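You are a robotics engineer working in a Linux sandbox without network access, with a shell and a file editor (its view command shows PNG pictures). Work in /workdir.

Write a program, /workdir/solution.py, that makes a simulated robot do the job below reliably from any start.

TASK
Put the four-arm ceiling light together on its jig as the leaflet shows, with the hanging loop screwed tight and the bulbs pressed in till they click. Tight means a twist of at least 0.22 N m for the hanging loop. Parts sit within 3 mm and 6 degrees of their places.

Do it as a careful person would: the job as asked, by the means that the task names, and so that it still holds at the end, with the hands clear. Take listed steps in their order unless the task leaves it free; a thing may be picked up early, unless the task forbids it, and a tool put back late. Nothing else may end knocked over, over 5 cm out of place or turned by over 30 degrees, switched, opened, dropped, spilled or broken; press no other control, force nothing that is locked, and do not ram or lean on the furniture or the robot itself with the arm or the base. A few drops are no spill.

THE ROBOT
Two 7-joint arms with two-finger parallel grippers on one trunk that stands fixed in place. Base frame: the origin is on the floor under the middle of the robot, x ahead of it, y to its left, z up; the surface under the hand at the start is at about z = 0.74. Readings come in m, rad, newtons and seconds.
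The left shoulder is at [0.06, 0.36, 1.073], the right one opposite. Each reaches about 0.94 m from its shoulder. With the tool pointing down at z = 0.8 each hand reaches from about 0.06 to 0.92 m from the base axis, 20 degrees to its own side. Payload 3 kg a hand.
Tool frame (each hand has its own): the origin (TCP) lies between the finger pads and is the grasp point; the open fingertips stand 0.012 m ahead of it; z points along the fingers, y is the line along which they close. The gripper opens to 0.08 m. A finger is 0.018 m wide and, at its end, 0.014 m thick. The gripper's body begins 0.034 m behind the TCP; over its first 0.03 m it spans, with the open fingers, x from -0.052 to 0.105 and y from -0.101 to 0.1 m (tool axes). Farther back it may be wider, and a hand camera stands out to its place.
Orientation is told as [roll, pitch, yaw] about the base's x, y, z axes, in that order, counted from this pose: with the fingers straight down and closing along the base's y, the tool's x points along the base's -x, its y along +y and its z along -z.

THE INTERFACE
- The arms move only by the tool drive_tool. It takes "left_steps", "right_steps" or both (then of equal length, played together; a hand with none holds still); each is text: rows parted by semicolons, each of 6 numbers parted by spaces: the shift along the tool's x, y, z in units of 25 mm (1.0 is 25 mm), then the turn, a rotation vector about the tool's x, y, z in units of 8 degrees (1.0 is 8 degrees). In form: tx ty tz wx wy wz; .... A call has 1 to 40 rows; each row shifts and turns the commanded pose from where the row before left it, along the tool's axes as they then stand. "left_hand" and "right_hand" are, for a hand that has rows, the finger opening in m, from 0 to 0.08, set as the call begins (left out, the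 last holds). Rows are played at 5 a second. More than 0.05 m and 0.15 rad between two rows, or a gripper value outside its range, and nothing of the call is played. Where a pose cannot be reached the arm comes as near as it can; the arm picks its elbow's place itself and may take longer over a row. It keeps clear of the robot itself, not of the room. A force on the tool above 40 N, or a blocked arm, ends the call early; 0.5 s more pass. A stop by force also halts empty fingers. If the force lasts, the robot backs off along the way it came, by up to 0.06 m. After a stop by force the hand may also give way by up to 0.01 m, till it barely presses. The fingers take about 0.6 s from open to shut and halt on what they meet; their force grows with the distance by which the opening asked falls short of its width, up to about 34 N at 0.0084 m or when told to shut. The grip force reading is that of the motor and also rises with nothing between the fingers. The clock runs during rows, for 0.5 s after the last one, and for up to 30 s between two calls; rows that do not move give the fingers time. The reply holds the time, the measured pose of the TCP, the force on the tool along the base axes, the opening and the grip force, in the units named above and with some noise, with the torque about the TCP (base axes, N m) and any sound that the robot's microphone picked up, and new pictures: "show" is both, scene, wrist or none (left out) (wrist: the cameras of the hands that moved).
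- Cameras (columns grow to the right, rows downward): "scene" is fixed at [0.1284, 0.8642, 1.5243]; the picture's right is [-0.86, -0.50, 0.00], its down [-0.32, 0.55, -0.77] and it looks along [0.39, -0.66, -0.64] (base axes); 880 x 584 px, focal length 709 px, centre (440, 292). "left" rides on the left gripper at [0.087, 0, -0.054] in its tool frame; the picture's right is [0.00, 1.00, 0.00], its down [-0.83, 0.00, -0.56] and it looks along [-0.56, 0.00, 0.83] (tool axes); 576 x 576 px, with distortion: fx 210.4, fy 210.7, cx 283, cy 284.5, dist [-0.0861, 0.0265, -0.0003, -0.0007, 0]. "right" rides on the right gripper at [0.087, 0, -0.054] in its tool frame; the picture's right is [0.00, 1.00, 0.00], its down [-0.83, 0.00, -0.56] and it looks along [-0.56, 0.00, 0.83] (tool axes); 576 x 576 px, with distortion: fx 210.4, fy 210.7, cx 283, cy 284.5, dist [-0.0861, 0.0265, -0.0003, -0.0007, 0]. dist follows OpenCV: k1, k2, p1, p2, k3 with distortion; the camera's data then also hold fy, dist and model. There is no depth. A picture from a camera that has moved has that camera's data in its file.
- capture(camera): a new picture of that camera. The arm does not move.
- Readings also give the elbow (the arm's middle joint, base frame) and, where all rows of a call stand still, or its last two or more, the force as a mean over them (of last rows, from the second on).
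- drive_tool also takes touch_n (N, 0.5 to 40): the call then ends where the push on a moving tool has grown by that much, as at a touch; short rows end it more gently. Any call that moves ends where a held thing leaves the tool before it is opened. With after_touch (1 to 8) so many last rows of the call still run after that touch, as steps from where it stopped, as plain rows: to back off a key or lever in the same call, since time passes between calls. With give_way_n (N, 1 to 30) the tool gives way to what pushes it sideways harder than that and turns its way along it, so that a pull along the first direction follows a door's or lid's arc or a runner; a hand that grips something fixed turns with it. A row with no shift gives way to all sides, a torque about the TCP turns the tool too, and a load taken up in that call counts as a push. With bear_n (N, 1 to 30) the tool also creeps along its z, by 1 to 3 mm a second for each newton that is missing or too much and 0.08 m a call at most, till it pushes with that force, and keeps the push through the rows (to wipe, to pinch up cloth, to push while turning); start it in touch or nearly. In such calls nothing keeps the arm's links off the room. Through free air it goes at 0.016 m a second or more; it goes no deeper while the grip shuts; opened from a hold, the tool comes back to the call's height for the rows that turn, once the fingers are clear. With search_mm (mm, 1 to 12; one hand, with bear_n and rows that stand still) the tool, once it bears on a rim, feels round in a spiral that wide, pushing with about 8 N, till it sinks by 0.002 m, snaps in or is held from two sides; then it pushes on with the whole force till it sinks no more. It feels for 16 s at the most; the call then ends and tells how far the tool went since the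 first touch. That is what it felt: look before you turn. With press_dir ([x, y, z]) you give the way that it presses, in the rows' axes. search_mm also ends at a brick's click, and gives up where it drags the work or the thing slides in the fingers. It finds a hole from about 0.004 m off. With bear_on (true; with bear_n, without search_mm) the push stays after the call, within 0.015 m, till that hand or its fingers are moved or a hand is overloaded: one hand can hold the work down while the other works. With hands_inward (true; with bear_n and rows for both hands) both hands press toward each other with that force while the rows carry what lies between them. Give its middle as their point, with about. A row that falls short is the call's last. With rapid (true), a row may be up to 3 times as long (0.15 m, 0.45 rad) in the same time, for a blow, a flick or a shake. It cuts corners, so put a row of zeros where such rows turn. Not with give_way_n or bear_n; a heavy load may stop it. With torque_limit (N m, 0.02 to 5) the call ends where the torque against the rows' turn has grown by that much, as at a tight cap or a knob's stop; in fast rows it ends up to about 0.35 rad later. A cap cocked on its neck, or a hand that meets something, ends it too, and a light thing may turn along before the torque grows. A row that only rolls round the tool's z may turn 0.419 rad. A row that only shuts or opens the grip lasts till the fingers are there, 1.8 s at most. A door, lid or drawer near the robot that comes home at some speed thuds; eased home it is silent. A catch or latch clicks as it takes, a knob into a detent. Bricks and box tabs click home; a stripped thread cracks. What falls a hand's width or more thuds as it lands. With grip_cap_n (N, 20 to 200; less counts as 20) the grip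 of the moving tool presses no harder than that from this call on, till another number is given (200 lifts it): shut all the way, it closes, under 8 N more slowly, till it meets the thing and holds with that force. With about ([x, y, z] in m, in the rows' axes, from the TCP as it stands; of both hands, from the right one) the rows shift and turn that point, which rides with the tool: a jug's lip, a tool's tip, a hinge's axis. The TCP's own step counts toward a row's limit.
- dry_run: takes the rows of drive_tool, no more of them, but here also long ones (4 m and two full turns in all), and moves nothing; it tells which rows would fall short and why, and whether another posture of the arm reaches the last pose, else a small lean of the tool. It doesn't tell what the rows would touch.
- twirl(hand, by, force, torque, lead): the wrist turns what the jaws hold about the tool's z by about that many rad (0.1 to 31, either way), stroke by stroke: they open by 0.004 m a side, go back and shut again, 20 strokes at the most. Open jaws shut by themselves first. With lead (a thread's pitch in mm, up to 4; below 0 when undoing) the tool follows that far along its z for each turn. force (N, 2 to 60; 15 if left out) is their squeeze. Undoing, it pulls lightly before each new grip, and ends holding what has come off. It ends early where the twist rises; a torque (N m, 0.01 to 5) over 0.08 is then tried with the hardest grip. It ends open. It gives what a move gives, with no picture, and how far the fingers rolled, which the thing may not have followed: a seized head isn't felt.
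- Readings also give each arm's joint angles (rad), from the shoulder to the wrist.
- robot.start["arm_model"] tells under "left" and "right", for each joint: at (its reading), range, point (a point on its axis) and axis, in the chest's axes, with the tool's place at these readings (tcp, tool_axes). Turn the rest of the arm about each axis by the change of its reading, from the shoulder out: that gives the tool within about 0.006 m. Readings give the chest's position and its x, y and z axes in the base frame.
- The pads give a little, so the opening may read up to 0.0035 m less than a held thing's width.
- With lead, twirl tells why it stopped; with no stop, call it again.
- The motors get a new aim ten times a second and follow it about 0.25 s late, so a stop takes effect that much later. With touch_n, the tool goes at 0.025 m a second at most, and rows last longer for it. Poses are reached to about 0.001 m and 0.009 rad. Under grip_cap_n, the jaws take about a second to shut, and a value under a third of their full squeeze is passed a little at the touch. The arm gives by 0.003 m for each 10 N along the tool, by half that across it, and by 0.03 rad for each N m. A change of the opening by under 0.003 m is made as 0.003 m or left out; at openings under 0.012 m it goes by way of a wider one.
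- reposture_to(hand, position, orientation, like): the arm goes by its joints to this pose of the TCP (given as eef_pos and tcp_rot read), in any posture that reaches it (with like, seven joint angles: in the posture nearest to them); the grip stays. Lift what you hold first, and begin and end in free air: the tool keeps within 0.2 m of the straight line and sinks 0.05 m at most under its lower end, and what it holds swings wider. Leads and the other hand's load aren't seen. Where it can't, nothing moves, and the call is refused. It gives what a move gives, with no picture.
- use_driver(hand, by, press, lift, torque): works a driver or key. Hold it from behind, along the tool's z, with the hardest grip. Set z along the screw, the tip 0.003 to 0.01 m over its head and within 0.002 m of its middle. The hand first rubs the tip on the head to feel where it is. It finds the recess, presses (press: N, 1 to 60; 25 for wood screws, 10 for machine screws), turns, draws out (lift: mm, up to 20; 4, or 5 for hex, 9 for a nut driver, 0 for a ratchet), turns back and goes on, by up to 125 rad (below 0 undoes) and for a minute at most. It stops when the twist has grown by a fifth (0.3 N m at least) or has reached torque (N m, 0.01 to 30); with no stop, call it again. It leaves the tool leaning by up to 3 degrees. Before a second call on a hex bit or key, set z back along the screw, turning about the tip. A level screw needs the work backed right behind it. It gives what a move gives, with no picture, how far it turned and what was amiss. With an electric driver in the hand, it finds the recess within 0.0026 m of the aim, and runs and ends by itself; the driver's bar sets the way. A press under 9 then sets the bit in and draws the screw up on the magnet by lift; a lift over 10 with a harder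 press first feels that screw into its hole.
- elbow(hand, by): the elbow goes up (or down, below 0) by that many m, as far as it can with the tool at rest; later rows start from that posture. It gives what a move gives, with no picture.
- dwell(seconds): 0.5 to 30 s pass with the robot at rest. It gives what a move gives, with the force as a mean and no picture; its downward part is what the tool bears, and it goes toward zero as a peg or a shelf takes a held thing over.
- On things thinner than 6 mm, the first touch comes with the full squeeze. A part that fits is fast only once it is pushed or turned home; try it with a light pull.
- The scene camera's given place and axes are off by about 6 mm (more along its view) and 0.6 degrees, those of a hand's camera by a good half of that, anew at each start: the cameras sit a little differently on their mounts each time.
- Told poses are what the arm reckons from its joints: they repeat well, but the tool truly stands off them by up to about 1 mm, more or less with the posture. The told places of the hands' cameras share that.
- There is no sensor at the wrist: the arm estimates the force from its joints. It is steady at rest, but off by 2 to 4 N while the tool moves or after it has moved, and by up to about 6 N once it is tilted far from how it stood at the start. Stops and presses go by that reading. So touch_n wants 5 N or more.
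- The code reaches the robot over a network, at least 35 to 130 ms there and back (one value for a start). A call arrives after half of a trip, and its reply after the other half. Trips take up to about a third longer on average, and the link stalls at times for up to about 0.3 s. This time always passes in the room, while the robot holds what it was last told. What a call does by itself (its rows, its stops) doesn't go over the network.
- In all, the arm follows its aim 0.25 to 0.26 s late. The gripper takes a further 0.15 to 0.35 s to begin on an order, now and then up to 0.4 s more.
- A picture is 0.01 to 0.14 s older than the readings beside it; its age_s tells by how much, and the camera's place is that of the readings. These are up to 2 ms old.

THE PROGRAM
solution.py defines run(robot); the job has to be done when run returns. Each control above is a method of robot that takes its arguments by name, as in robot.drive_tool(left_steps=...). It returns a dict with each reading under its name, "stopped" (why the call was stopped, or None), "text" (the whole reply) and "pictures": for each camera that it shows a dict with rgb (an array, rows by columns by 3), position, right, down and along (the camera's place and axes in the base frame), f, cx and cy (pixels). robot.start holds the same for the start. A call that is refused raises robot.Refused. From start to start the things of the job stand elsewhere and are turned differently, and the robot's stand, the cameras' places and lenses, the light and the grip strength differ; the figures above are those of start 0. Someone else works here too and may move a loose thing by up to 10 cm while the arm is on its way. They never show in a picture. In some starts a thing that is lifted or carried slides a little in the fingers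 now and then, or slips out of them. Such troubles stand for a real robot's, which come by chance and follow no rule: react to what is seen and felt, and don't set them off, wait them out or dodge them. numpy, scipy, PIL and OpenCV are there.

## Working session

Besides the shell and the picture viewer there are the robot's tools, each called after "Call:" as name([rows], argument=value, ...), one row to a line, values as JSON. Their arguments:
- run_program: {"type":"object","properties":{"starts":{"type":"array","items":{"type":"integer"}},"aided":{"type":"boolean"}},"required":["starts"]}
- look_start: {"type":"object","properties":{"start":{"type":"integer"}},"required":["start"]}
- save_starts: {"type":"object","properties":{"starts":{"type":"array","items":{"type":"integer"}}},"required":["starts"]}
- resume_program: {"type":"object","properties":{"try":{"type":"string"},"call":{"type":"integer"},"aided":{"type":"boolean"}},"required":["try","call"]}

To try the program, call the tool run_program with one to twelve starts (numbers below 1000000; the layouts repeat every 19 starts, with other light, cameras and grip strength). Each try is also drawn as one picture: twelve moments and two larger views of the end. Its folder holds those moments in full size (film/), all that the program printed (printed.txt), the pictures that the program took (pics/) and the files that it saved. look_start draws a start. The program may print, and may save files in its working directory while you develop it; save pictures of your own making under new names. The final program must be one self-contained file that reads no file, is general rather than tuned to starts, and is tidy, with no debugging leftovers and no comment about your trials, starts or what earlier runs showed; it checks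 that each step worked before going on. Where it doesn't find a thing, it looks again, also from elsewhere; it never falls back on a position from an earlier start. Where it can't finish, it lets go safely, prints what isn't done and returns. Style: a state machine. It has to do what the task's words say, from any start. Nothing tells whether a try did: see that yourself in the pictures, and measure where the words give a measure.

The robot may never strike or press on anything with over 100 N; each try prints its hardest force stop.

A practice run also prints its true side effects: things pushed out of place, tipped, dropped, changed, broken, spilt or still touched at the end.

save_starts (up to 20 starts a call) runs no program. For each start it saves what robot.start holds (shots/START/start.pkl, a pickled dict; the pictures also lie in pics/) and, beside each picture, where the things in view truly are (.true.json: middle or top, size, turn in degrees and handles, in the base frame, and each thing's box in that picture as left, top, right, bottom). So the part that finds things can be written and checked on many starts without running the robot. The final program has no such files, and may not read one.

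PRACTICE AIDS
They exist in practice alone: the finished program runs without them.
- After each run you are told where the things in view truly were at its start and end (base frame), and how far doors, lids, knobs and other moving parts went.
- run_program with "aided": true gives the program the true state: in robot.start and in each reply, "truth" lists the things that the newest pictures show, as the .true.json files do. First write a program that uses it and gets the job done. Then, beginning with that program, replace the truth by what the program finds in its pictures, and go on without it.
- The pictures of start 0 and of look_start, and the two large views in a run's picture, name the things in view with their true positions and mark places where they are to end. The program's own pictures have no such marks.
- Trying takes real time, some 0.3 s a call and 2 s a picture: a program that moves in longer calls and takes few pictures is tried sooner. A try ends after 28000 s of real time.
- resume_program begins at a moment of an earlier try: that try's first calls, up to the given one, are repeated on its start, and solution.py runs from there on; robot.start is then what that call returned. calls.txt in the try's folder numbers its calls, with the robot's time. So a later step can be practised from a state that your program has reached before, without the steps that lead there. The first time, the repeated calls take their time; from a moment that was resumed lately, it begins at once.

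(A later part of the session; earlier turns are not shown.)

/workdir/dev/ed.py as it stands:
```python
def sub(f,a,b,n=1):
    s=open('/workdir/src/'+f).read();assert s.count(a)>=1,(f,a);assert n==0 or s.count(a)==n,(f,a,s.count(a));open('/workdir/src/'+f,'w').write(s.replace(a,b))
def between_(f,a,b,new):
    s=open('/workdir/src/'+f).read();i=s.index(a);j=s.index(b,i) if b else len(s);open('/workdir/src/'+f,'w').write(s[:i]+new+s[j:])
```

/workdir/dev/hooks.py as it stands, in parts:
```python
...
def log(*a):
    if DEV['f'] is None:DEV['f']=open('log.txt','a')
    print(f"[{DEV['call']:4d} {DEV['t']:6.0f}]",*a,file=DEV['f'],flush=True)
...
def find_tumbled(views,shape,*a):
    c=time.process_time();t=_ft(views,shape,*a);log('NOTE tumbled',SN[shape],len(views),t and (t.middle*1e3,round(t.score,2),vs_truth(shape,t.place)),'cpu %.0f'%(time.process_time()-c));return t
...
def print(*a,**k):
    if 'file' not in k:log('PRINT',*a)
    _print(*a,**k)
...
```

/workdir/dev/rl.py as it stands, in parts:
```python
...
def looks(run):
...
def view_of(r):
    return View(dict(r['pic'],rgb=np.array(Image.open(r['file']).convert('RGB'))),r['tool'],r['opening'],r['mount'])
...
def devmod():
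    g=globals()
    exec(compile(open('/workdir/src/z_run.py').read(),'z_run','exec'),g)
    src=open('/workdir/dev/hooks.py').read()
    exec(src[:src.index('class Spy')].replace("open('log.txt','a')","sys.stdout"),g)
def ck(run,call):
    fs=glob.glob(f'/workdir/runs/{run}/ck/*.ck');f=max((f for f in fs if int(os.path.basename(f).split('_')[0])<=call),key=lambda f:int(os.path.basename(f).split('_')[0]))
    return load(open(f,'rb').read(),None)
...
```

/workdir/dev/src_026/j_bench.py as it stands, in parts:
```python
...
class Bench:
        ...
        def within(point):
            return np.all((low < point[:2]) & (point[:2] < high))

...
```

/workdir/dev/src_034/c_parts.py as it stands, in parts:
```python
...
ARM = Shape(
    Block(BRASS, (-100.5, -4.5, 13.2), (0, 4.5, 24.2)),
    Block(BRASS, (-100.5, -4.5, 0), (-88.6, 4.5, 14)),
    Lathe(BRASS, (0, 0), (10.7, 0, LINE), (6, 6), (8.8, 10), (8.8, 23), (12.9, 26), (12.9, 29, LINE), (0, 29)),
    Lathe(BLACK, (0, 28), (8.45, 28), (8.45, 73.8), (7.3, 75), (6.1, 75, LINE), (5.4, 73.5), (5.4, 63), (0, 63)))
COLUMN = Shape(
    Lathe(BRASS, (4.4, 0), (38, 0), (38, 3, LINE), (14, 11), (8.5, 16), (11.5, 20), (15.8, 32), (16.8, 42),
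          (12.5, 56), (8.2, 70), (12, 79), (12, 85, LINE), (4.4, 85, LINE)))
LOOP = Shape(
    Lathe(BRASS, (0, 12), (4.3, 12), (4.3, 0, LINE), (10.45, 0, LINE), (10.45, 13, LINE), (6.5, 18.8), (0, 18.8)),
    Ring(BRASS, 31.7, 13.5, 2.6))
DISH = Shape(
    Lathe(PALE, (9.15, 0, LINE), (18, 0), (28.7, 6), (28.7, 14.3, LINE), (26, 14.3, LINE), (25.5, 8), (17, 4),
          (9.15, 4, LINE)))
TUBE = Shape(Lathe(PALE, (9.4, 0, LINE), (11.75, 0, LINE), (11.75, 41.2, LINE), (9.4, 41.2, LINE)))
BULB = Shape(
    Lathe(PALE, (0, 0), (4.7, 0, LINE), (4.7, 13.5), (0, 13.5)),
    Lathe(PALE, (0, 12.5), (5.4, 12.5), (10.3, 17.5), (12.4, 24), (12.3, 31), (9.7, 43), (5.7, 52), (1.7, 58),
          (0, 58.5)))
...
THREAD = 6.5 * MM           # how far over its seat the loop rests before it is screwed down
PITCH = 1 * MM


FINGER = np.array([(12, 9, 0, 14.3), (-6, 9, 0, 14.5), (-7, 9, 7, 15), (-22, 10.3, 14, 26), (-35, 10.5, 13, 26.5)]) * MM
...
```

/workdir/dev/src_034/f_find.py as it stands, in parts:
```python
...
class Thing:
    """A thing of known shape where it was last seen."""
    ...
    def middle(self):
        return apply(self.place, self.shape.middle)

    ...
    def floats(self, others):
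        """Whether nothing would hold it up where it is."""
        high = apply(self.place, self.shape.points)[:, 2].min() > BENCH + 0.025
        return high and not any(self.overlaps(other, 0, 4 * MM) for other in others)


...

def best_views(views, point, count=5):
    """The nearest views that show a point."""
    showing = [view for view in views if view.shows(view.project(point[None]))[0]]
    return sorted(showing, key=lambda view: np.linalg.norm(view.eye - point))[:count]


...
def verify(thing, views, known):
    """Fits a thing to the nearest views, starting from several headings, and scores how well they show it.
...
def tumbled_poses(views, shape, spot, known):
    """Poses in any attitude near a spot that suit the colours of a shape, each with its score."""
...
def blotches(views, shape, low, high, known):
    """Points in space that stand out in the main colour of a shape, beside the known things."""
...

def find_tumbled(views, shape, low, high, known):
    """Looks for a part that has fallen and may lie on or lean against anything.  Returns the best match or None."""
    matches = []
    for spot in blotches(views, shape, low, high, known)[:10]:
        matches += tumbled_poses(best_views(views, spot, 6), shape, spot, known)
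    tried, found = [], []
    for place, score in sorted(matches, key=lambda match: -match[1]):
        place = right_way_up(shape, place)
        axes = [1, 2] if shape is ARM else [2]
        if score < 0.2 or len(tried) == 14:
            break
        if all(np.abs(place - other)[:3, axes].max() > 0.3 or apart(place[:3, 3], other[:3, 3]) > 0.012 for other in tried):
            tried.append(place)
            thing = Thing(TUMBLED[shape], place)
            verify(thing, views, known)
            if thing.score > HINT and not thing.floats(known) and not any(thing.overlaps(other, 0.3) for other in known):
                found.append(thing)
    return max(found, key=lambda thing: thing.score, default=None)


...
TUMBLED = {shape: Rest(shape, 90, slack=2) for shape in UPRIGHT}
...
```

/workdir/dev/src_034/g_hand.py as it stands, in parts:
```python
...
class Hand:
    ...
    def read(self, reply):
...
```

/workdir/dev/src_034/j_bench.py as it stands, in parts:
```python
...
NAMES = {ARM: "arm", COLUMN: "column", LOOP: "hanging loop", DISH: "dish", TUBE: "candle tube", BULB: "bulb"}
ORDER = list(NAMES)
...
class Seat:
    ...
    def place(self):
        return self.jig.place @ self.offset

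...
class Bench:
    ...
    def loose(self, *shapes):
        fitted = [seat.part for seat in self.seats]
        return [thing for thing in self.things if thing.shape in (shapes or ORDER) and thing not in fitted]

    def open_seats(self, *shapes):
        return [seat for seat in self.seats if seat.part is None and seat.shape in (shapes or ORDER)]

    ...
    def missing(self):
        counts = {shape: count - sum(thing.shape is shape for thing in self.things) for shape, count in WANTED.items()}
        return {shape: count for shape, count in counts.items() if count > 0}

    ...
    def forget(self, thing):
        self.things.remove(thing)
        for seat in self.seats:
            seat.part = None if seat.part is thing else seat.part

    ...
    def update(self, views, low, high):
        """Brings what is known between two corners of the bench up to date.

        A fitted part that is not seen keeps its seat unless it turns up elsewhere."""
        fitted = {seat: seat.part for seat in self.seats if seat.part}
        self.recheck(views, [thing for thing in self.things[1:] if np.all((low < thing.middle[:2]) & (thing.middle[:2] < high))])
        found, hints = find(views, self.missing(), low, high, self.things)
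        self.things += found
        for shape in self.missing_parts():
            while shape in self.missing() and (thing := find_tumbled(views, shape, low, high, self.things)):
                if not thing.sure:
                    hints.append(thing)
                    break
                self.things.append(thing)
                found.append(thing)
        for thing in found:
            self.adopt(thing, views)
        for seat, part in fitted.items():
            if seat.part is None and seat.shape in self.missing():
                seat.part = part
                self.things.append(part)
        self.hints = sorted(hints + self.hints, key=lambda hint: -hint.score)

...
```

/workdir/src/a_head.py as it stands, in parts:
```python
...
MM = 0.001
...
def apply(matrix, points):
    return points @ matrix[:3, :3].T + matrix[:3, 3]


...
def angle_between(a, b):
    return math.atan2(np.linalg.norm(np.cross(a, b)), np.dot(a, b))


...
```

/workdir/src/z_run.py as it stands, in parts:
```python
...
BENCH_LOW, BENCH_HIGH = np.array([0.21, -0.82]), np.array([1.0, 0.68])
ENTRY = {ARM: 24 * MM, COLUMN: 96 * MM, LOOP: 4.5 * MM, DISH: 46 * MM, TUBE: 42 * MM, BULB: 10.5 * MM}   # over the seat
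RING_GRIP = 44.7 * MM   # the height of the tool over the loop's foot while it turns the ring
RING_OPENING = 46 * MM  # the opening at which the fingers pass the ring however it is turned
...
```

```bash
cd /workdir; cat > dev/dr.sh <<'E'
grep "MOVE\|NOTE found\|PRINT" runs/$1/log.txt | sed 's/  */ /g' | cut -c1-130; grep -B1 "'touch_n': 15" runs/$1/moves.txt | sed -e 's/ q \[[^]]*\]//; s/  */ /g; s/; the commanded.*//; s/stopped in row/STOP/; s/the force on the tool changed by as much as was asked/touch/; s/drive //' | grep -v '^--'
E
sh dev/dr.sh 038_start94; echo 036_start95 > dev/resume.txt
```

```text
[ 593 1800] MOVE right BULB [610.4 -3.8 752.3] cost 16.5 DRAG z [0.88, 0.0, -0.47] by [-58. 15.5] cpu 3.0
[ 611 1878] NOTE found BULB [600.4 -4.1 752.2] 0.66 ERR [ 0.4 -2.3 0.4] tilt 97.2/102
[ 611 1878] MOVE left BULB [600.4 -4.1 752.2] cost 14.3 DRAG z [0.82, 0.0, -0.57] by [-52. 30.] cpu 3.7
[ 631 1967] NOTE found BULB [593.9 3. 752. ] 0.71 ERR [-0.5 -1. 0.2] tilt 101.5/102
[ 631 1967] MOVE right BULB [593.9 3. 752. ] cost 14.3 DRAG z [0.88, 0.0, -0.47] by [-30. -52.] cpu 7.7
[ 650 2062] NOTE found BULB [596.4 2.3 751.1] 0.73 ERR [ 0.1 -2.8 -0.7] tilt 101.6/102
[ 650 2062] MOVE left BULB [596.4 2.3 751.1] cost 16.2 DRAG z [-0.57, 0.31, -0.76] by [-30. -52.] cpu 7.8
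[ 669 2156] NOTE found BULB [595.9 3.4 752.1] 0.75 ERR [-0.5 -1.7 0.3] tilt 101.6/102
[ 669 2156] MOVE left BULB [595.9 3.4 752.1] cost 16.7 DRAG z [0.82, 0.0, -0.57] by [-42.4 -42.4] cpu 9.2
[ 683 2219] NOTE found BULB [593.5 4. 751.8] 0.73 ERR [-0.8 -1.1 -0. ] tilt 101.9/102
[ 683 2219] MOVE right BULB [593.5 4. 751.8] cost 15.7 DRAG z [0.88, -0.18, -0.44] by [-52. 30.] cpu 9.1
[ 702 2313] NOTE found BULB [586.7 1.7 750.8] 0.7 ERR [ 0.3 -2.3 -1.2] tilt 89.7/90
[ 702 2313] MOVE right BULB [586.7 1.7 750.8] cost 13.6 DRAG z [0.88, 0.0, -0.47] by [-15.5 -58. ] cpu 7.7
[ 716 2374] NOTE found BULB [580.3 -35. 751.1] 0.67 ERR [-0. -3.1 -0.7] tilt 101.7/102
[ 716 2374] MOVE right BULB [580.3 -35. 751.1] cost 10.0 DRAG z [0.88, 0.0, -0.47] by [-15.5 -58. ] cpu 5.4
[ 730 2430] NOTE found BULB [580. -36.3 751.6] 0.68 ERR [ 0.3 -2.1 -0.2] tilt 103.0/102
[ 730 2430] MOVE left BULB [580. -36.3 751.6] cost 9.8 DRAG z [0.82, 0.0, -0.57] by [-42.4 -42.4] cpu 6.0
[ 750 2520] NOTE found BULB [576. -24.6 752.2] 0.69 ERR [-0.6 -1.6 0.2] tilt 90.0/90
[ 750 2520] MOVE left BULB [576. -24.6 752.2] cost 8.6 DRAG z [0.82, 0.0, -0.57] by [-30. -52.] cpu 6.1
[ 764 2576] NOTE found BULB [581.9 -29.9 752.1] 0.71 ERR [-0.5 -0.9 0.3] tilt 101.7/102
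[ 764 2576] MOVE left BULB [581.9 -29.9 752.1] cost 10.3 DRAG z [0.82, 0.0, -0.57] by [-30. -52.] cpu 5.9
[ 776 2626] NOTE found BULB [586.7 -19.7 752.2] 0.72 ERR [-0.5 -1.7 0.5] tilt 102.8/102
[ 776 2626] MOVE left BULB [586.7 -19.7 752.2] cost 13.1 DRAG z [0.88, 0.0, -0.47] by [-15.5 -58. ] cpu 4.8
[ 791 2691] NOTE found BULB [577.5 -39.4 752.2] 0.67 ERR [-0.3 -1.2 0.4] tilt 102.1/102
[ 791 2691] MOVE left BULB [577.5 -39.4 752.2] cost 6.2 along 3 aside 0 skew 0 pitch 35 open 16 yaw -133 -> ASIDE [425.2 14.5 753.
[ 805 2749] MOVE left BULB [390.2 -6.8 751.8] cost 0.5 along 29 aside 0 skew 0 pitch 45 open 39 yaw -151 -> SEAT [781.8 110. 839.5
[ 847 2900] PRINT The light is put together.
[ 602 1842.1] r 3 {} -> [601.6 6.1 777.3] [ -0.4 62.3 179.6] F [ 0.1 -1. 4.9] T [-0.05, 0.23, -0.11] w 0.0 
[ 603 1847.5] r 24 {'touch_n': 15} -> [544.4 20.3 775.4] [ -0.6 62.2 179.5] F [ 1.3 -1.4 -0.5] T [0.18, 0.13, 0.05] w 0.0 
[ 622 1931.3] l 3 {} -> [595.4 2.3 778.5] [ 0.4 55.3 -179.6] F [-2.2 -1.1 6.2] T [-0.2, 0.0, 0.3] w 0.0 
[ 623 1936.7] l 24 {'touch_n': 15} -> [543.9 32.5 777.9] [ 0.2 54.9 -179.8] F [-1.9 -3. 1.3] T [0.16, -0.13, 0.61] w 0.0 
[ 641 2025.1] r 3 {} -> [579.4 -20.2 774. ] [ -0.5 62. 164.4] F [ 0.8 -1.3 1.3] T [0.03, 0.06, 0.06] w 0.0 
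[ 642 2030.7] r 25 {'touch_n': 15} -> [548.3 -71.1 772.8] [ 0.2 62.2 165.1] F [ 2.2 0.7 -0.8] T [0.01, 0.18, -0.08] w 0.0 
[ 660 2118.6] l 3 {} -> [598.1 9.1 782.1] [ 22. -35. -30.] F [-0.7 -1. 5.9] T [-0.01, -0.23, 0.46] w 0.0 
[ 661 2124.1] l 25 {'touch_n': 15} -> [568.2 -44.1 779.8] [ 22. -34.9 -30. ] F [-1. -1.9 0.2] T [0.23, -0.01, 0.37] w 0.0 
[ 674 2183.6] l 3 {} -> [590.2 -0.9 777.9] [ 0.2 55. -179.8] F [-0.8 -3. 4.4] T [0.22, -0.04, 0.57] w 0.0 
[ 675 2189.0] l 24 {'touch_n': 15} -> [549.3 -43.8 775.8] [ 0. 55. -180.] F [-0.2 -2.1 -0.1] T [0.13, -0.09, 0.42] w 0.0 
[ 693 2276.3] r 3 {} -> [585.9 11.4 779. ] [-22.1 62.5 164.4] F [0.3 1.6 4. ] T [-0.05, 0.22, -0.22] w 0.0 
[ 694 2281.6] r 24 {'touch_n': 15} -> [534.9 41.1 777.4] [-22.2 62. 164.7] F [ 2.3 0.5 -1.2] T [0.05, 0.08, -0.04] w 0.0 
[ 707 2338.8] r 3 {} -> [581.2 3.4 776.6] [ 0.2 62.2 165.1] F [1.1 0.9 3.6] T [-0.08, 0.03, -0.06] w 0.0 
[ 708 2344.2] r 24 {'touch_n': 15} -> [566.1 -53.4 777.4] [ -0.5 62.3 164.5] F [2.8 3.5 5.7] T [0.01, 0.09, -0.1] w 0.0 
[ 721 2396.8] r 3 {} -> [573.5 -37.2 777.1] [ 0.1 62.3 165.2] F [2.4 0.1 4.8] T [-0.12, 0.23, 0.03] w 0.0 
[ 722 2402.2] r 24 {'touch_n': 15} -> [558.1 -95.4 775.2] [ 0.2 62.1 165.3] F [ 1.8 0.3 -0.3] T [-0.04, 0.31, -0.12] w 0.0 
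[ 741 2485.2] l 3 {} -> [574.7 -38.5 777.7] [ -0.1 55.3 165.2] F [-1.1 -3. 4.2] T [0.05, -0.41, 0.5] w 0.0 
[ 742 2490.6] l 24 {'touch_n': 15} -> [532.5 -82.1 775.5] [ -0.1 55.1 165.2] F [ 0. -0.9 0.6] T [0.07, -0.25, 0.35] w 0.0 
[ 755 2543.3] l 3 {} -> [570.8 -27. 777.7] [ 0. 55.4 -164.8] F [-1. -3.8 5.2] T [0.2, -0.39, 0.59] w 0.0 
[ 756 2548.7] l 24 {'touch_n': 15} -> [541.9 -78.8 775.4] [ -0.2 54.9 -165.3] F [-2. -1.7 -0.3] T [0.16, -0.29, 0.3] w 0.0 
[ 782 2655.6] l 3 {} -> [579.4 -22.3 774.7] [ -0.2 62.2 164.8] F [ 0.1 -2.7 5.4] T [0.11, -0.16, 0.65] w 0.0 
[ 783 2660.9] l 24 {'touch_n': 15} -> [563.6 -79.8 772.6] [ -0.3 62. 164.8] F [-1.9 -0.4 0. ] T [-0.18, -0.32, 0.44] w 0.0 
```

Call:
resume_program(try="036_start95", call=417, aided=true)

```text
start 95: the program ran to its end; ended at 2098 s after 260 calls; force stops 0; side effects: none; picture: runs/039_start95/film.png
truly, at the start (base frame, m): light arm middle [0.47, 0.331, 0.777], turned -15.0 degrees; glass dish middle [0.458, -0.032, 0.747], turned 61.0 degrees; candle tube middle [0.472, 0.18, 0.76], turned -149.0 degrees; light arm middle [0.613, 0.561, 0.777], turned -141.0 degrees; glass dish middle [0.56, -0.207, 0.747], turned -89.0 degrees; candle tube middle [0.575, -0.275, 0.76], turned -53.0 degrees; light arm middle [0.789, 0.341, 0.777], turned -109.0 degrees; glass dish middle [0.615, -0.041, 0.747], turned 99.0 degrees; candle tube middle [0.565, 0.112, 0.76], turned 23.0 degrees; light arm middle [0.586, 0.22, 0.777], turned 39.0 degrees; glass dish middle [0.773, -0.092, 0.747], turned -81.0 degrees; candle tube middle [0.553, -0.374, 0.76], turned 140.0 degrees; brass column middle [0.695, 0.381, 0.783], turned 11.0 degrees; candle bulb middle [0.731, -0.01, 0.752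], turned 118.0 degrees; candle bulb middle [0.718, -0.186, 0.752], turned 100.0 degrees; candle bulb middle [0.883, -0.139, 0.752], turned -10.0 degrees
truly, at the end (base frame, m): light arm middle [0.75, 0.079, 0.812], turned -46.0 degrees; glass dish middle [0.618, 0.05, 0.811], turned 32.0 degrees; candle tube middle [0.619, 0.05, 0.829], turned -164.0 degrees; light arm middle [0.65, 0.18, 0.812], turned 135.0 degrees; glass dish middle [0.781, 0.21, 0.811], turned 15.0 degrees; candle tube middle [0.619, 0.212, 0.829], turned 112.0 degrees; light arm middle [0.65, 0.08, 0.812], turned -136.0 degrees; glass dish middle [0.62, 0.211, 0.811], turned -51.0 degrees; candle tube middle [0.781, 0.211, 0.829], turned 75.0 degrees; light arm middle [0.75, 0.18, 0.812], turned 45.0 degrees; glass dish middle [0.781, 0.048, 0.811], turned -66.0 degrees; candle tube middle [0.781, 0.049, 0.829], turned -51.0 degrees; brass column middle [0.7, 0.13, 0.841], turned -5.0 degrees; candle bulb middle [0.619, 0.211, 0.868], turned 44.0 degrees; candle bulb middle [0.78, 0.048, 0.868], turned -72.0 degrees; candle bulb middle [0.781, 0.211, 0.868], turned 87.0 degrees
The light is put together.
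```

```bash
cd /workdir; sh dev/dr.sh 039_start95; echo 036_start86 > dev/resume.txt
```

```text
[ 458 1395] MOVE left TUBE [606.7 81.2 751.3] cost 41.0 DRAG z [0.82, -0.21, -0.53] by [-60. 0.] cpu 1.6
[ 473 1453] NOTE found TUBE [599.5 88.2 751.8] 0.68 ERR [-0.6 0.1 -0.2] tilt 89.4/90
[ 473 1453] MOVE left TUBE [599.5 88.2 751.8] cost 13.7 DRAG z [0.88, -0.18, -0.44] by [-52. -30.] cpu 3.3
[ 487 1505] NOTE found TUBE [548.8 59.8 751.4] 0.71 ERR [-0.3 0.7 0.4] tilt 90.0/90
[ 487 1505] MOVE left TUBE [548.8 59.8 751.4] cost 3.2 along 30 aside 0 skew 0 pitch 45 open 30 yaw -151 -> ASIDE [477.8 -89.7 751
[ 501 1546] MOVE left TUBE [459.1 -98.9 752.4] cost 0.4 along 30 aside 0 skew 0 pitch 45 open 38 yaw -149 -> SEAT [781.2 211.9 808
[ 518 1594] MOVE left BULB [377.9 80.3 751.7] cost 0.4 along 29 aside 0 skew 0 pitch 45 open 39 yaw -179 -> SEAT [618.6 211.8 839.
[ 541 1657] MOVE right BULB [ 827.8 -337.8 752.4] cost 3.4 along 28 aside 0 skew 25 pitch 0 open 45 yaw -193 -> ASIDE [ 554.8 -214
[ 566 1759] NOTE found BULB [ 579.6 -200.9 751.9] 0.66 ERR [-139. -15.8 -0. ] tilt 93.8/89
[ 566 1759] MOVE right BULB [ 579.6 -200.9 751.9] cost 0.3 along 29 aside 0 skew 0 pitch 35 open 39 yaw 55 -> SEAT [618.7 49.1 839
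[ 588 1806] MOVE right BULB [ 717.9 -187.7 752.4] cost 3.6 along 29 aside 0 skew 90 pitch 0 open 73 yaw -259 -> ASIDE [ 654.5 -165
[ 601 1845] MOVE right BULB [ 633.9 -139.8 752.2] cost 0.4 along 29 aside 0 skew 0 pitch 35 open 39 yaw -237 -> SEAT [781.3 49.3 8
[ 622 1889] MOVE right BULB [ 882.9 -140.5 752.2] cost 6.2 along 29 aside 0 skew 90 pitch 35 open 73 yaw -175 -> ASIDE [ 649.1 -20
[ 636 1941] MOVE left BULB [ 617.3 -201. 752.2] cost 0.7 along 29 aside 0 skew 0 pitch 45 open 39 yaw -180 -> SEAT [781.2 211.9 83
[ 677 2098] PRINT The light is put together.
[ 464 1418.5] l 3 {} -> [581.1 81.4 778.8] [ -22. 55.4 -165. ] F [1.9 2.2 6.1] T [-0.24, 0.11, -0.14] w 0.0 
[ 465 1423.9] l 24 {'touch_n': 15} -> [521.1 80.8 776.2] [ -22.1 55.3 -165.1] F [3.7 1.8 0.7] T [-0.26, 0.16, -0.02] w 0.0 
[ 478 1473.9] l 3 {} -> [592. 99.5 777.6] [-22.2 62.3 164.9] F [-0.1 2.9 4.5] T [-0.19, -0.08, -0.21] w 0.0 
[ 479 1479.3] l 24 {'touch_n': 15} -> [540.2 71.3 777.8] [-22.2 62.3 164.9] F [1.9 2.7 3.9] T [-0.23, -0.06, -0.19] w 0.0 
```

Call:
resume_program(try="036_start86", call=578, aided=true)

```text
start 86: the program ran to its end; ended at 2933 s after 269 calls; force stops 0; side effects: none; picture: runs/040_start86/film.png
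truly, at the start (base frame, m): light arm middle [0.715, 0.354, 0.777], turned -177.0 degrees; glass dish middle [0.599, -0.037, 0.747], turned -167.0 degrees; candle tube middle [0.771, -0.274, 0.76], turned 55.0 degrees; light arm middle [0.6, 0.06, 0.777], turned -12.0 degrees; glass dish middle [0.932, -0.382, 0.747], turned 28.0 degrees; candle tube middle [0.598, -0.337, 0.76], turned 125.0 degrees; light arm middle [0.778, 0.135, 0.777], turned 91.0 degrees; glass dish middle [0.511, -0.521, 0.747], turned -35.0 degrees; candle tube middle [0.662, -0.243, 0.76], turned 55.0 degrees; light arm middle [0.696, 0.206, 0.777], turned 88.0 degrees; glass dish middle [0.518, -0.163, 0.747], turned 73.0 degrees; candle tube middle [0.595, -0.172, 0.76], turned -89.0 degrees; brass column middle [0.575, 0.276, 0.783], turned 6.0 degrees; candle bulb middle [0.494, -0.265, 0.752], turned -54.0 degrees; candle bulb middle [0.535, -0.394, 0.752], turned 161.0 degrees; candle bulb middle [0.585, -0.267, 0.752], turned -136.0 degrees
truly, at the end (base frame, m): light arm middle [0.75, -0.019, 0.812], turned 46.0 degrees; glass dish middle [0.781, 0.012, 0.811], turned 112.0 degrees; candle tube middle [0.62, 0.012, 0.829], turned 102.0 degrees; light arm middle [0.75, -0.12, 0.812], turned -45.0 degrees; glass dish middle [0.781, -0.151, 0.811], turned 59.0 degrees; candle tube middle [0.619, -0.151, 0.829], turned 20.0 degrees; light arm middle [0.65, -0.12, 0.812], turned -135.0 degrees; glass dish middle [0.619, 0.011, 0.811], turned 76.0 degrees; candle tube middle [0.78, -0.151, 0.829], turned 115.0 degrees; light arm middle [0.65, -0.02, 0.812], turned 135.0 degrees; glass dish middle [0.619, -0.151, 0.811], turned -62.0 degrees; candle tube middle [0.781, 0.013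, 0.829], turned 147.0 degrees; brass column middle [0.7, -0.069, 0.841], turned -86.0 degrees; candle bulb middle [0.619, -0.151, 0.868], turned -90.0 degrees; candle bulb middle [0.619, 0.012, 0.868], turned 41.0 degrees; candle bulb middle [0.781, 0.013, 0.868], turned 53.0 degrees
The light is put together.
```

```bash
cd /workdir; sh dev/dr.sh 040_start86
```

```text
[ 578 1754] MOVE right BULB [ 600.4 -179.7 752.1] cost 19.0 DRAG z [0.88, -0.18, -0.44] by [ 52. -30.] cpu 3.7
[ 597 1841] NOTE found BULB [ 599.5 -180.8 752.2] 0.56 ERR [ 0.5 -1.2 0.4] tilt 100.7/102
[ 597 1841] MOVE left BULB [ 599.5 -180.8 752.2] cost 15.3 DRAG z [0.88, 0.18, -0.44] by [-58. 15.5] cpu 2.8
[ 615 1929] NOTE found BULB [ 598.3 -180.3 752.1] 0.66 ERR [-0.6 -0.7 0.2] tilt 99.3/102
[ 615 1929] MOVE right BULB [ 598.3 -180.3 752.1] cost 14.0 DRAG z [0.88, 0.0, -0.47] by [-60. 0.] cpu 4.3
[ 633 2015] NOTE found BULB [ 589.2 -175.6 751.7] 0.54 ERR [ 1.3 -0.8 -0. ] tilt 100.5/102
[ 633 2015] MOVE left BULB [ 589.2 -175.6 751.7] cost 11.0 DRAG z [0.88, 0.0, -0.47] by [-58. 15.5] cpu 3.2
[ 651 2101] NOTE found BULB [ 587.9 -174.8 752.1] 0.68 ERR [-0. -0.9 0.3] tilt 100.7/102
[ 651 2101] MOVE right BULB [ 587.9 -174.8 752.1] cost 12.7 DRAG z [0.88, 0.0, -0.47] by [-58. 15.5] cpu 2.7
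[ 670 2193] NOTE found BULB [ 581.9 -169.4 751.3] 0.61 ERR [ 1. -0.6 -0.5] tilt 99.8/102
[ 670 2193] MOVE left BULB [ 581.9 -169.4 751.3] cost 10.7 DRAG z [0.88, 0.0, -0.47] by [-60. 0.] cpu 2.7
[ 690 2284] NOTE found BULB [ 580.6 -168.9 752.5] 0.69 ERR [-0.3 -1. 0.6] tilt 96.8/102
[ 690 2284] MOVE right BULB [ 580.6 -168.9 752.5] cost 11.0 DRAG z [0.88, 0.0, -0.47] by [-60. 0.] cpu 3.7
[ 708 2372] NOTE found BULB [ 581.6 -170.4 751.6] 0.62 ERR [ 0.7 -0.5 -0.2] tilt 98.9/102
[ 708 2372] MOVE right BULB [ 581.6 -170.4 751.6] cost 11.9 DRAG z [-0.57, 0.0, -0.82] by [-60. 0.] cpu 3.7
[ 723 2428] NOTE found BULB [ 581.4 -164.4 751.2] 0.69 ERR [ 0.5 -0.5 -0.7] tilt 92.2/95
[ 723 2428] MOVE right BULB [ 581.4 -164.4 751.2] cost 12.0 DRAG z [0.82, 0.0, -0.57] by [-60. 0.] cpu 2.8
[ 737 2482] NOTE found BULB [ 580. -168.5 751.7] 0.66 ERR [ 1.1 -0.6 -0.1] tilt 99.8/102
[ 737 2482] MOVE right BULB [ 580. -168.5 751.7] cost 11.9 DRAG z [0.88, -0.18, -0.44] by [-60. 0.] cpu 4.2
[ 751 2538] NOTE found BULB [ 568.2 -168.4 751.8] 0.59 ERR [ 1.3 -1.5 -0.1] tilt 99.6/102
[ 751 2538] MOVE left BULB [ 568.2 -168.4 751.8] cost 9.0 DRAG z [-0.57, 0.0, -0.82] by [-29. 7.8] cpu 4.6
[ 770 2624] NOTE found BULB [ 561. -166.3 752.2] 0.69 ERR [ 0.1 -0.4 0.4] tilt 98.5/102
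[ 770 2624] MOVE left BULB [ 561. -166.3 752.2] cost 8.5 DRAG z [0.82, 0.0, -0.57] by [-60. 0.] cpu 4.9
[ 783 2675] NOTE found BULB [ 561. -166.5 752.4] 0.65 ERR [ 0.1 -0.6 0.6] tilt 98.8/102
[ 783 2675] MOVE right BULB [ 561. -166.5 752.4] cost 8.4 DRAG z [0.82, 0.0, -0.57] by [-58. 15.5] cpu 5.6
[ 801 2762] NOTE found BULB [ 536.7 -157. 752.6] 0.55 ERR [ 0.8 -1.2 0.7] tilt 94.0/102
[ 801 2762] MOVE left BULB [ 536.7 -157. 752.6] cost 0.9 along 29 aside 0 skew 0 pitch 45 open 39 yaw -189 -> SEAT [781.6 10.6 839
[ 847 2933] PRINT The light is put together.
[ 588 1806.9] r 3 {} -> [ 588.7 -190.2 776.6] [-21.7 62.3 -74.8] F [-2. -0.9 4.6] T [0.09, 0.07, 0.14] w 0.0 
[ 589 1809.1] r 24 {'touch_n': 15} -> [ 602.2 -195.9 780. ] [-21.5 62.5 -74. ] F [-0.1 -2.7 -0.3] T [0.19, 0.27, 0.01] w 0.0 ["STOP 8 (right hand): touch
[ 606 1887.7] l 3 {} -> [ 586.7 -189.3 777.4] [ 21.9 62.2 -165.4] F [2.3 0.9 3.2] T [-0.2, 0.14, -0.2] w 0.0 
[ 607 1893.0] l 24 {'touch_n': 15} -> [ 528.9 -174.2 776.1] [ 21.8 62.1 -165.4] F [ 1.5 -2. 0.3] T [-0.16, -0.04, 0.05] w 0.0 
[ 624 1980.3] r 3 {} -> [ 623.5 -197.8 764.2] [ 0. 61.7 -90.2] F [-4.2 1.1 5.2] T [-0.2, -0.09, 0.24] w 0.0 
[ 625 1985.9] r 25 {'touch_n': 15} -> [ 563.6 -198. 763.9] [ 0.1 61.4 -89.8] F [4.3 0.2 6.2] T [-0.29, 0.15, 0.65] w 0.0 
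[ 642 2064.6] l 3 {} -> [ 578.1 -178.3 775.4] [ 0.4 61.8 -149.8] F [4. 0.5 3.5] T [-0.35, 0.07, -0.11] w 0.0 
[ 643 2069.9] l 24 {'touch_n': 15} -> [ 519.3 -162. 775.2] [ 0.1 61.7 -150.1] F [ 1.6 0.8 -1.7] T [-0.31, -0.04, -0.11] w 0.0 
[ 661 2156.1] r 3 {} -> [ 577.6 -179. 776. ] [ 0.3 62.1 -134.9] F [0.1 2.4 5.2] T [0.04, 0.07, 0.5] w 0.0 
[ 662 2161.4] r 24 {'touch_n': 15} -> [ 518.7 -162.9 774. ] [ 0.2 62. -134.9] F [1.6 1.6 0. ] T [0.43, 0.06, 0.69] w 0.0 
[ 680 2243.5] l 3 {} -> [ 569.9 -169.8 775.5] [ 0.4 62. -179.6] F [ 0.8 -0.8 3. ] T [-0.26, 0.02, -0.2] w 0.0 
[ 681 2248.9] l 24 {'touch_n': 15} -> [ 509.8 -169.9 773.2] [ 0.2 61.9 -179.7] F [0.9 0.5 0.5] T [-0.23, 0.02, -0.06] w 0.0 
[ 699 2335.7] r 3 {} -> [ 566.3 -168.4 774. ] [ 0.3 62.3 -179.5] F [-0.4 3.7 6.6] T [0.24, 0.1, 0.3] w 0.0 
[ 700 2341.0] r 24 {'touch_n': 15} -> [ 506. -168.6 771.6] [ 0.2 62.1 -179.6] F [ 2. 3.3 -0.7] T [0.35, 0.0, 0.28] w 0.0 
[ 714 2395.7] r 3 {} -> [ 572. -169. 776.8] [ 0. -34.8 45. ] F [-0.7 2.5 3.9] T [-0.02, 0.29, 0.41] w 0.0 
[ 715 2401.0] r 24 {'touch_n': 15} -> [ 514.6 -169.4 775.5] [ 0.1 -34.8 45. ] F [ 1.6 1.8 -1.8] T [0.13, 0.26, 0.32] w 0.0 
[ 728 2447.4] r 3 {} -> [ 567.4 -159.4 774.8] [ -0.2 55.2 149.9] F [-0.6 2.6 3.4] T [0.49, -0.11, 0.23] w 0.0 
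[ 729 2452.8] r 24 {'touch_n': 15} -> [ 508.3 -159. 774.7] [ -0.1 55.1 150.1] F [ 0.8 2.7 -2.2] T [0.26, -0.1, 0.15] w 0.0 
[ 742 2502.6] r 3 {} -> [ 570.5 -174. 778.9] [ -21.8 62.3 -104.6] F [-2.1 0.6 5.8] T [0.05, -0.08, 0.42] w 0.0 
[ 743 2507.9] r 24 {'touch_n': 15} -> [ 511.9 -176.4 775.9] [ -21.9 61.8 -104.8] F [ 0.7 1. -0.1] T [-0.02, 0.24, 0.41] w 0.0 
[ 761 2592.4] l 3 {} -> [ 569.1 -168.8 779.2] [ 0. -35. -0.2] F [ 1.8 -1.9 2.8] T [-0.11, 0.16, 0.03] w 0.0 
[ 762 2595.4] l 12 {'touch_n': 15} -> [ 542. -162.2 777.4] [ 0. -35. -0.3] F [ 1.5 -1.3 1. ] T [-0.11, 0.18, 0.18] w 0.0 
[ 775 2645.2] l 3 {} -> [ 560.4 -169.6 777.3] [ 0.2 55.1 -150.1] F [ 1.3 -0.4 4.8] T [-0.31, 0.22, 0.04] w 0.0 
[ 776 2650.6] l 24 {'touch_n': 15} -> [ 500.8 -169.8 776.7] [ 0.1 55. -150.2] F [ 0.7 -0.3 1. ] T [-0.3, 0.03, -0.01] w 0.0 
[ 792 2725.6] r 3 {} -> [ 563.4 -171.3 778.4] [ 0.3 55.2 -104.7] F [-0.8 1.5 5.3] T [-0.12, -0.01, 0.46] w 0.0 
[ 793 2730.9] r 24 {'touch_n': 15} -> [ 504.7 -155.8 776.4] [ 0.1 55. -104.9] F [ 0.2 0.3 -0.4] T [0.1, -0.03, 0.47] w 0.0 
```

```bash
cd /workdir; cat > /tmp/e.py <<'E'
exec(open('/workdir/dev/ed.py').read())
sub('f_find.py','''def find_tumbled(views, shape, low, high, known):
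    """Looks for a part that has fallen and may lie on or lean against anything.  Returns the best match or None."""
    matches = []
    for spot in blotches(views, shape, low, high, known)[:10]:
''','''def find_tumbled(views, shape, low, high, known, seats=()):
    """Looks for a part that has fallen and may lie on or lean against anything, or hang aslant on one of the seats.

    Returns the best match or None."""
    matches, on_seats = [], [apply(seat.place, shape.middle) + Z * ENTRY[shape] / 2 for seat in seats]
    for spot in blotches(views, shape, low, high, known)[:10] + [spot for spot in on_seats if within(spot, low, high)]:
''')
sub('f_find.py','''def best_views(''','''def within(point, low, high):
    return np.all((low < point[:2]) & (point[:2] < high))


def best_views(''')
sub('j_bench.py','if np.all((low < thing.middle[:2]) & (thing.middle[:2] < high))])','if within(thing.middle, low, high)])')
sub('j_bench.py','''            while shape in self.missing() and (thing := find_tumbled(views, shape, low, high, self.things)):
''','''            seats = [seat for seat in self.open_seats(shape) if seat.under is None or seat.under.part]
            while shape in self.missing() and (thing := find_tumbled(views, shape, low, high, self.things, seats)):
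''')
l='''ENTRY = {ARM: 24 * MM, COLUMN: 96 * MM, LOOP: 4.5 * MM, DISH: 46 * MM, TUBE: 42 * MM, BULB: 10.5 * MM}   # over the seat
'''
sub('z_run.py',l,'')
sub('c_parts.py','''PITCH = 1 * MM
''','''PITCH = 1 * MM
# How far over its seat each part enters it.
'''+l.split('   #')[0]+'\n')
E
python /tmp/e.py; grep -n "find_tumbled" dev/hooks.py; cat > dev/t43.py <<'E'
exec(open('/workdir/dev/rl.py').read())
job,state,call=ck('036_start84',347);print(state,call)
L=looks('036_start84');b=job.bench
for t in b.loose(LOOP):b.forget(t)
for n in (353,359):
    vs=[view_of(L[c]) for c in L if 347<c<=n];c=b.jig.middle[:2]
    t0=time.process_time();t=find_tumbled(vs,LOOP,c-.17,c+.17,b.things,[b.loop_seat])
    print(len(vs),t and (t.middle*1e3,t.score,math.degrees(angle_between(t.place[:3,2],Z))),time.process_time()-t0)
E
python dev/t43.py
```

```text
138:_ft=find_tumbled
139:def find_tumbled(views,shape,*a):
State.SEARCH 347
3 (array([923.4, 134.2, 788.5]), np.float64(0.4261761458900134), 18.508259763873202) 5.571845342
6 (array([925.2, 116.8, 764.8]), np.float64(0.4082029471526019), 135.12657745867327) 8.769998869999998
```

```bash
cd /workdir; cat >> dev/t43.py <<'E'
    spot=apply(b.loop_seat.place,LOOP.middle)+Z*.002
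    bv=best_views(vs,spot,6);print('views',len(bv))
    if not bv:continue
    ms=sorted(tumbled_poses(bv,LOOP,spot,b.things),key=lambda m:-m[1])
    for p,s in ms[:5]:
        t=Thing(TUMBLED[LOOP],p);verify(t,vs,b.things)
        print(round(s,2),t.middle*1e3,round(t.score,2),round(math.degrees(angle_between(t.place[:3,2],Z))),t.floats(b.things))
E
python dev/t43.py; cat src/d_view.py | sed -n 60,135p
```

```text
State.SEARCH 347
3 (array([923.4, 134.2, 788.5]), np.float64(0.4261761458900134), 18.508259763873202) 7.242021232000001
views 0
6 (array([925.2, 116.8, 764.8]), np.float64(0.4082029471526019), 135.12657745867327) 8.971868287999998
views 0
        return unit(np.c_[flat, np.ones(len(flat))] @ self.frame[:3, :3].T).reshape(*uv.shape[:-1], 3)

    def past_the_hand(self):
        """Mask of the pixels that the hand itself leaves free."""
        height, width = self.rgb.shape[:2]
        edge = self.project(apply(self.tool, np.array([[0.029, y, -0.032] for y in np.linspace(-0.1, 0.1, 21)])))
        hand = np.zeros((height, width), np.uint8)
        cv2.fillPoly(hand, [np.int32(np.vstack([edge, [[2 * width, 2 * height], [-width, 2 * height]]]))], 1)
        hand[:2], hand[:, :2], hand[:, -2:] = 1, 1, 1
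        for finger in self.project(apply(self.tool, finger_sections(self.opening))):
            for corners in np.concatenate([finger[:-1], finger[1:]], 1):
                cv2.fillConvexPoly(hand, cv2.convexHull(np.int32(np.round(corners))), 1)
        return 1 - cv2.dilate(hand, np.ones((3, 3)))

    def shows(self, uv):
        return sample(self.clear, uv, cv2.INTER_NEAREST) > 0

    def free_depth(self, things, alike=(BRASS, BLACK, PALE, WOOD), margin=2.5 * MM):
        """How far each pixel sees before it meets one of the things; 0 on the hand and on the colours given."""
        depth = self.clear.astype(np.float32) * FAR
        for thing in things:
            points = apply(thing.place, thing.shape.points)
            away, uv = np.linalg.norm(points - self.eye, axis=1), np.rint(self.project(points)).astype(int)
            inside = ((uv >= 0) & (uv < depth.shape[::-1])).all(1)
            if inside.any():
                size = min(15, math.ceil(margin * self.focal[0] / away.mean()))
                reach = np.where(np.isin(thing.shape.colours, alike), 0, away + 2 * margin).astype(np.float32)
                dots = np.full_like(depth, FAR)
                np.minimum.at(dots, (uv[inside, 1], uv[inside, 0]), reach[inside])
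                depth = np.minimum(depth, cv2.erode(dots, np.ones((2 * size + 1,) * 2)))
        return depth

    def against_bench(self):
        """Brightness, redness and yellowness of each pixel against the bare bench round it."""
        logs = np.log(blur(self.rgb.astype(np.float32), 0.7) + 6)
        red, green, blue = cv2.split(logs)
        tones = cv2.merge([(red + green) / 2, red - green, green - blue])
        small = np.ascontiguousarray(tones[2::4, 2::4])
        rows, columns = np.mgrid[2:tones.shape[0]:4, 2:tones.shape[1]:4]
        ray = self.rays(np.stack([columns, rows], -1))
        spot = self.eye + ray * ((BENCH - self.eye[2]) / np.minimum(ray[..., 2], -1e-3))[..., None]
        over = (self.clear[2::4, 2::4] > 0) & (np.abs(spot[..., 0] - 0.62) < 0.34) & (np.abs(spot[..., 1]) < 0.7)
        wooden = over & (small[..., 1] + small[..., 2] > 0.3)
        known = small[wooden] if wooden.sum() > 50 else small.reshape(-1, 3)
        usual = np.median(known[known[:, 0] >= np.percentile(known[:, 0], 30)], 0)
        bench = np.broadcast_to(usual, small.shape)
        for _ in range(3):
            off = (small - bench) / np.float32([0.45, 0.05, 0.08])
            weight = np.exp(-0.5 * (off * off).sum(-1, keepdims=True)) * self.clear[2::4, 2::4, None]
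            bench = (blur(small * weight, 7) + 0.02 * usual) / (blur(weight, 7)[..., None] + 0.02)
        return tones - cv2.resize(bench, tones.shape[1::-1])

    def colours(self):
        """How surely (0 to 255) each pixel is brass, black, pale, or of any colour but that of wood."""
        bright, red, yellow = cv2.split(self.against_bench())
        brass = sigmoid((yellow - 0.8 * red - 0.1) / 0.02)
        black = sigmoid((-bright - 0.62) / 0.08)
        grey = sigmoid((-yellow - red - 0.09) / 0.02)
        foreign = np.maximum.reduce([grey, sigmoid((red - 0.3) / 0.02), brass * sigmoid((bright + 0.9) / 0.08)])
        return np.uint8(cv2.merge([brass, black, grey * (1 - brass) * (1 - black), foreign]) * 255)


def calibrate(views):
    """Where a hand camera truly sits on its mount, or None if the pictures do not tell.

    Specks of the bench must fall on the same spot in all views."""
    told = np.array([view.told for view in views])

    def mount_of(x):
        return pose(x[:3], turn(x[3:]))

    def on_bench(x, which, rays):
        frames = (told @ mount_of(x))[which]
        down = np.einsum("nij,nj->ni", frames[:, :3, :3], rays)
        return frames[:, :2, 3] + down[:, :2] * ((BENCH - frames[:, 2, 3]) / down[:, 2])[:, None]
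```

```bash
cd /workdir; sed -i 's/for n in (353,359):/for m,n in ((372,412),(412,452),(372,452)):/; s/if 347<c<=n/if m<c<=n/' dev/t43.py; python dev/t43.py
```

```text
State.SEARCH 347
16 (array([751.8,  20.2, 913.1]), np.float64(0.603350904617959), 28.378658254534287) 12.272311915
views 5
0.63 [751.8  20.2 913.1] 0.6 28 False
0.61 [751.8  20.2 913. ] 0.6 29 False
0.56 [744.2  20.4 912.2] 0.36 35 False
0.55 [752.3  41.7 906.3] 0.29 52 False
0.55 [754.8  41.2 905.1] 0.29 53 False
16 (array([927.8, 131.4, 790. ]), np.float64(0.3858901934818353), 12.644046044870828) 13.054253598999999
views 6
0.55 [751.7  20.2 913.2] 0.62 29 False
0.53 [764.   25.4 900.4] 0.36 94 False
0.52 [763.9  27.2 903.6] 0.31 85 False
0.52 [745.3  17.2 908.4] 0.31 47 False
0.52 [737.8  37.1 897.1] 0.32 97 False
32 (array([930.3, 121.8, 763. ]), np.float64(0.5142008605256659), 138.27342420899024) 12.692125214999997
views 6
0.6 [751.9  20.1 912.9] 0.63 29 False
0.6 [751.9  20.1 912.8] 0.63 29 False
0.56 [755.3  20.6 909.1] 0.43 41 False
0.53 [750.1  21.3 915.4] 0.45 23 False
0.53 [740.5  24.7 911.8] 0.37 33 False
```

```bash
cd /workdir; cat > /tmp/e.py <<'E'
exec(open('/workdir/dev/ed.py').read())
between_('f_find.py','def find_tumbled(','    tried, found = [], []\n','''def find_tumbled(views, shape, low, high, known, seats):
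    """Looks for a part that has fallen and may lie on or lean against anything, or hang aslant on one of the seats.

    Returns the best match or None."""
    on_seats = [apply(seat.place, shape.middle) + Z * ENTRY[shape] / 2 for seat in seats]
    found = tumbled_near(views, shape, blotches(views, shape, low, high, known)[:10], known)
    found += tumbled_near(views, shape, [spot for spot in on_seats if within(spot, low, high)], known)
    return max(found, key=lambda thing: thing.score, default=None)


def tumbled_near(views, shape, spots, known):
    """The matches for a part in any attitude near some spots."""
    matches = []
    for spot in spots:
        if len(near := best_views(views, spot, 6)) > 1:
            matches += tumbled_poses(near, shape, spot, known)
''')
sub('f_find.py','''                found.append(thing)
    return max(found, key=lambda thing: thing.score, default=None)
''','''                found.append(thing)
    return found
''')
E
python /tmp/e.py; cat > dev/t44.py <<'E'
# false matches on empty seats
exec(open('/workdir/dev/rl.py').read())
cv2.setNumThreads(1)
for run in sys.argv[1:]:
    L=looks(run);log_=open(f'/workdir/runs/{run}/log.txt').read().split('\n')
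    st=[(int(l[1:5]),l.split()[-1]) for l in log_ if l.endswith(('SEARCH','SURVEY','CHOOSE','FINISH'))]
    spans=[(a,b) for (a,s),(b,_) in zip(st,st[1:]) if s in('SEARCH','SURVEY') and b>a]
    for a,c in spans:
        try:job,state,call=ck(run,c)
        except Exception as e:continue
        b=job.bench;vs=[view_of(L[k]) for k in L if a<k<=c and L[k]['file']]
        if b is None or not vs:continue
        out=[]
        for shape in ORDER:
            seats=[s for s in b.open_seats(shape) if s.under is None or s.under.part]
            spots=[apply(s.place,shape.middle)+Z*ENTRY[shape]/2 for s in seats]
            f=tumbled_near(vs,shape,spots,b.things)
            if f:out.append((NAMES[shape],round(max(t.score for t in f),2)))
        print(run,a,c,len(vs),out,flush=True)
E
(timeout 550 python dev/t44.py 036_start84 036_start86 > /tmp/a.txt & timeout 550 python dev/t44.py 036_start95 036_start94 > /tmp/b.txt; wait); cat /tmp/a.txt /tmp/b.txt | sed 's/np.float64//g'
```

```text
036_start84 0 41 16 []
036_start84 85 91 3 []
036_start84 120 126 3 []
036_start84 191 197 3 []
036_start84 226 232 3 []
036_start84 240 247 3 []
036_start84 260 266 3 [('dish', (0.56))]
036_start84 272 278 3 []
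036_start84 280 287 3 []
036_start84 289 296 3 []
036_start84 298 305 3 []
036_start84 311 318 3 []
036_start84 324 331 3 [('dish', (0.43))]
036_start84 347 359 6 [('dish', (0.48))]
036_start84 359 372 6 [('hanging loop', (0.39)), ('dish', (0.51))]
036_start84 372 452 32 [('hanging loop', (0.4)), ('dish', (0.38))]
036_start84 452 491 16 [('hanging loop', (0.61)), ('dish', (0.47))]
036_start86 0 42 16 []
036_start86 54 60 3 []
036_start86 85 91 3 []
036_start86 491 497 3 []
036_start86 532 539 3 []
036_start86 578 619 16 []
036_start95 0 42 16 []
036_start95 154 160 3 []
036_start95 340 346 3 []
036_start95 377 383 3 []
036_start95 417 458 16 [('candle tube', (0.35))]
036_start94 0 41 16 []
036_start94 335 341 3 []
036_start94 369 375 3 []
036_start94 553 560 3 []
036_start94 586 593 3 []
036_start94 593 632 16 []
```

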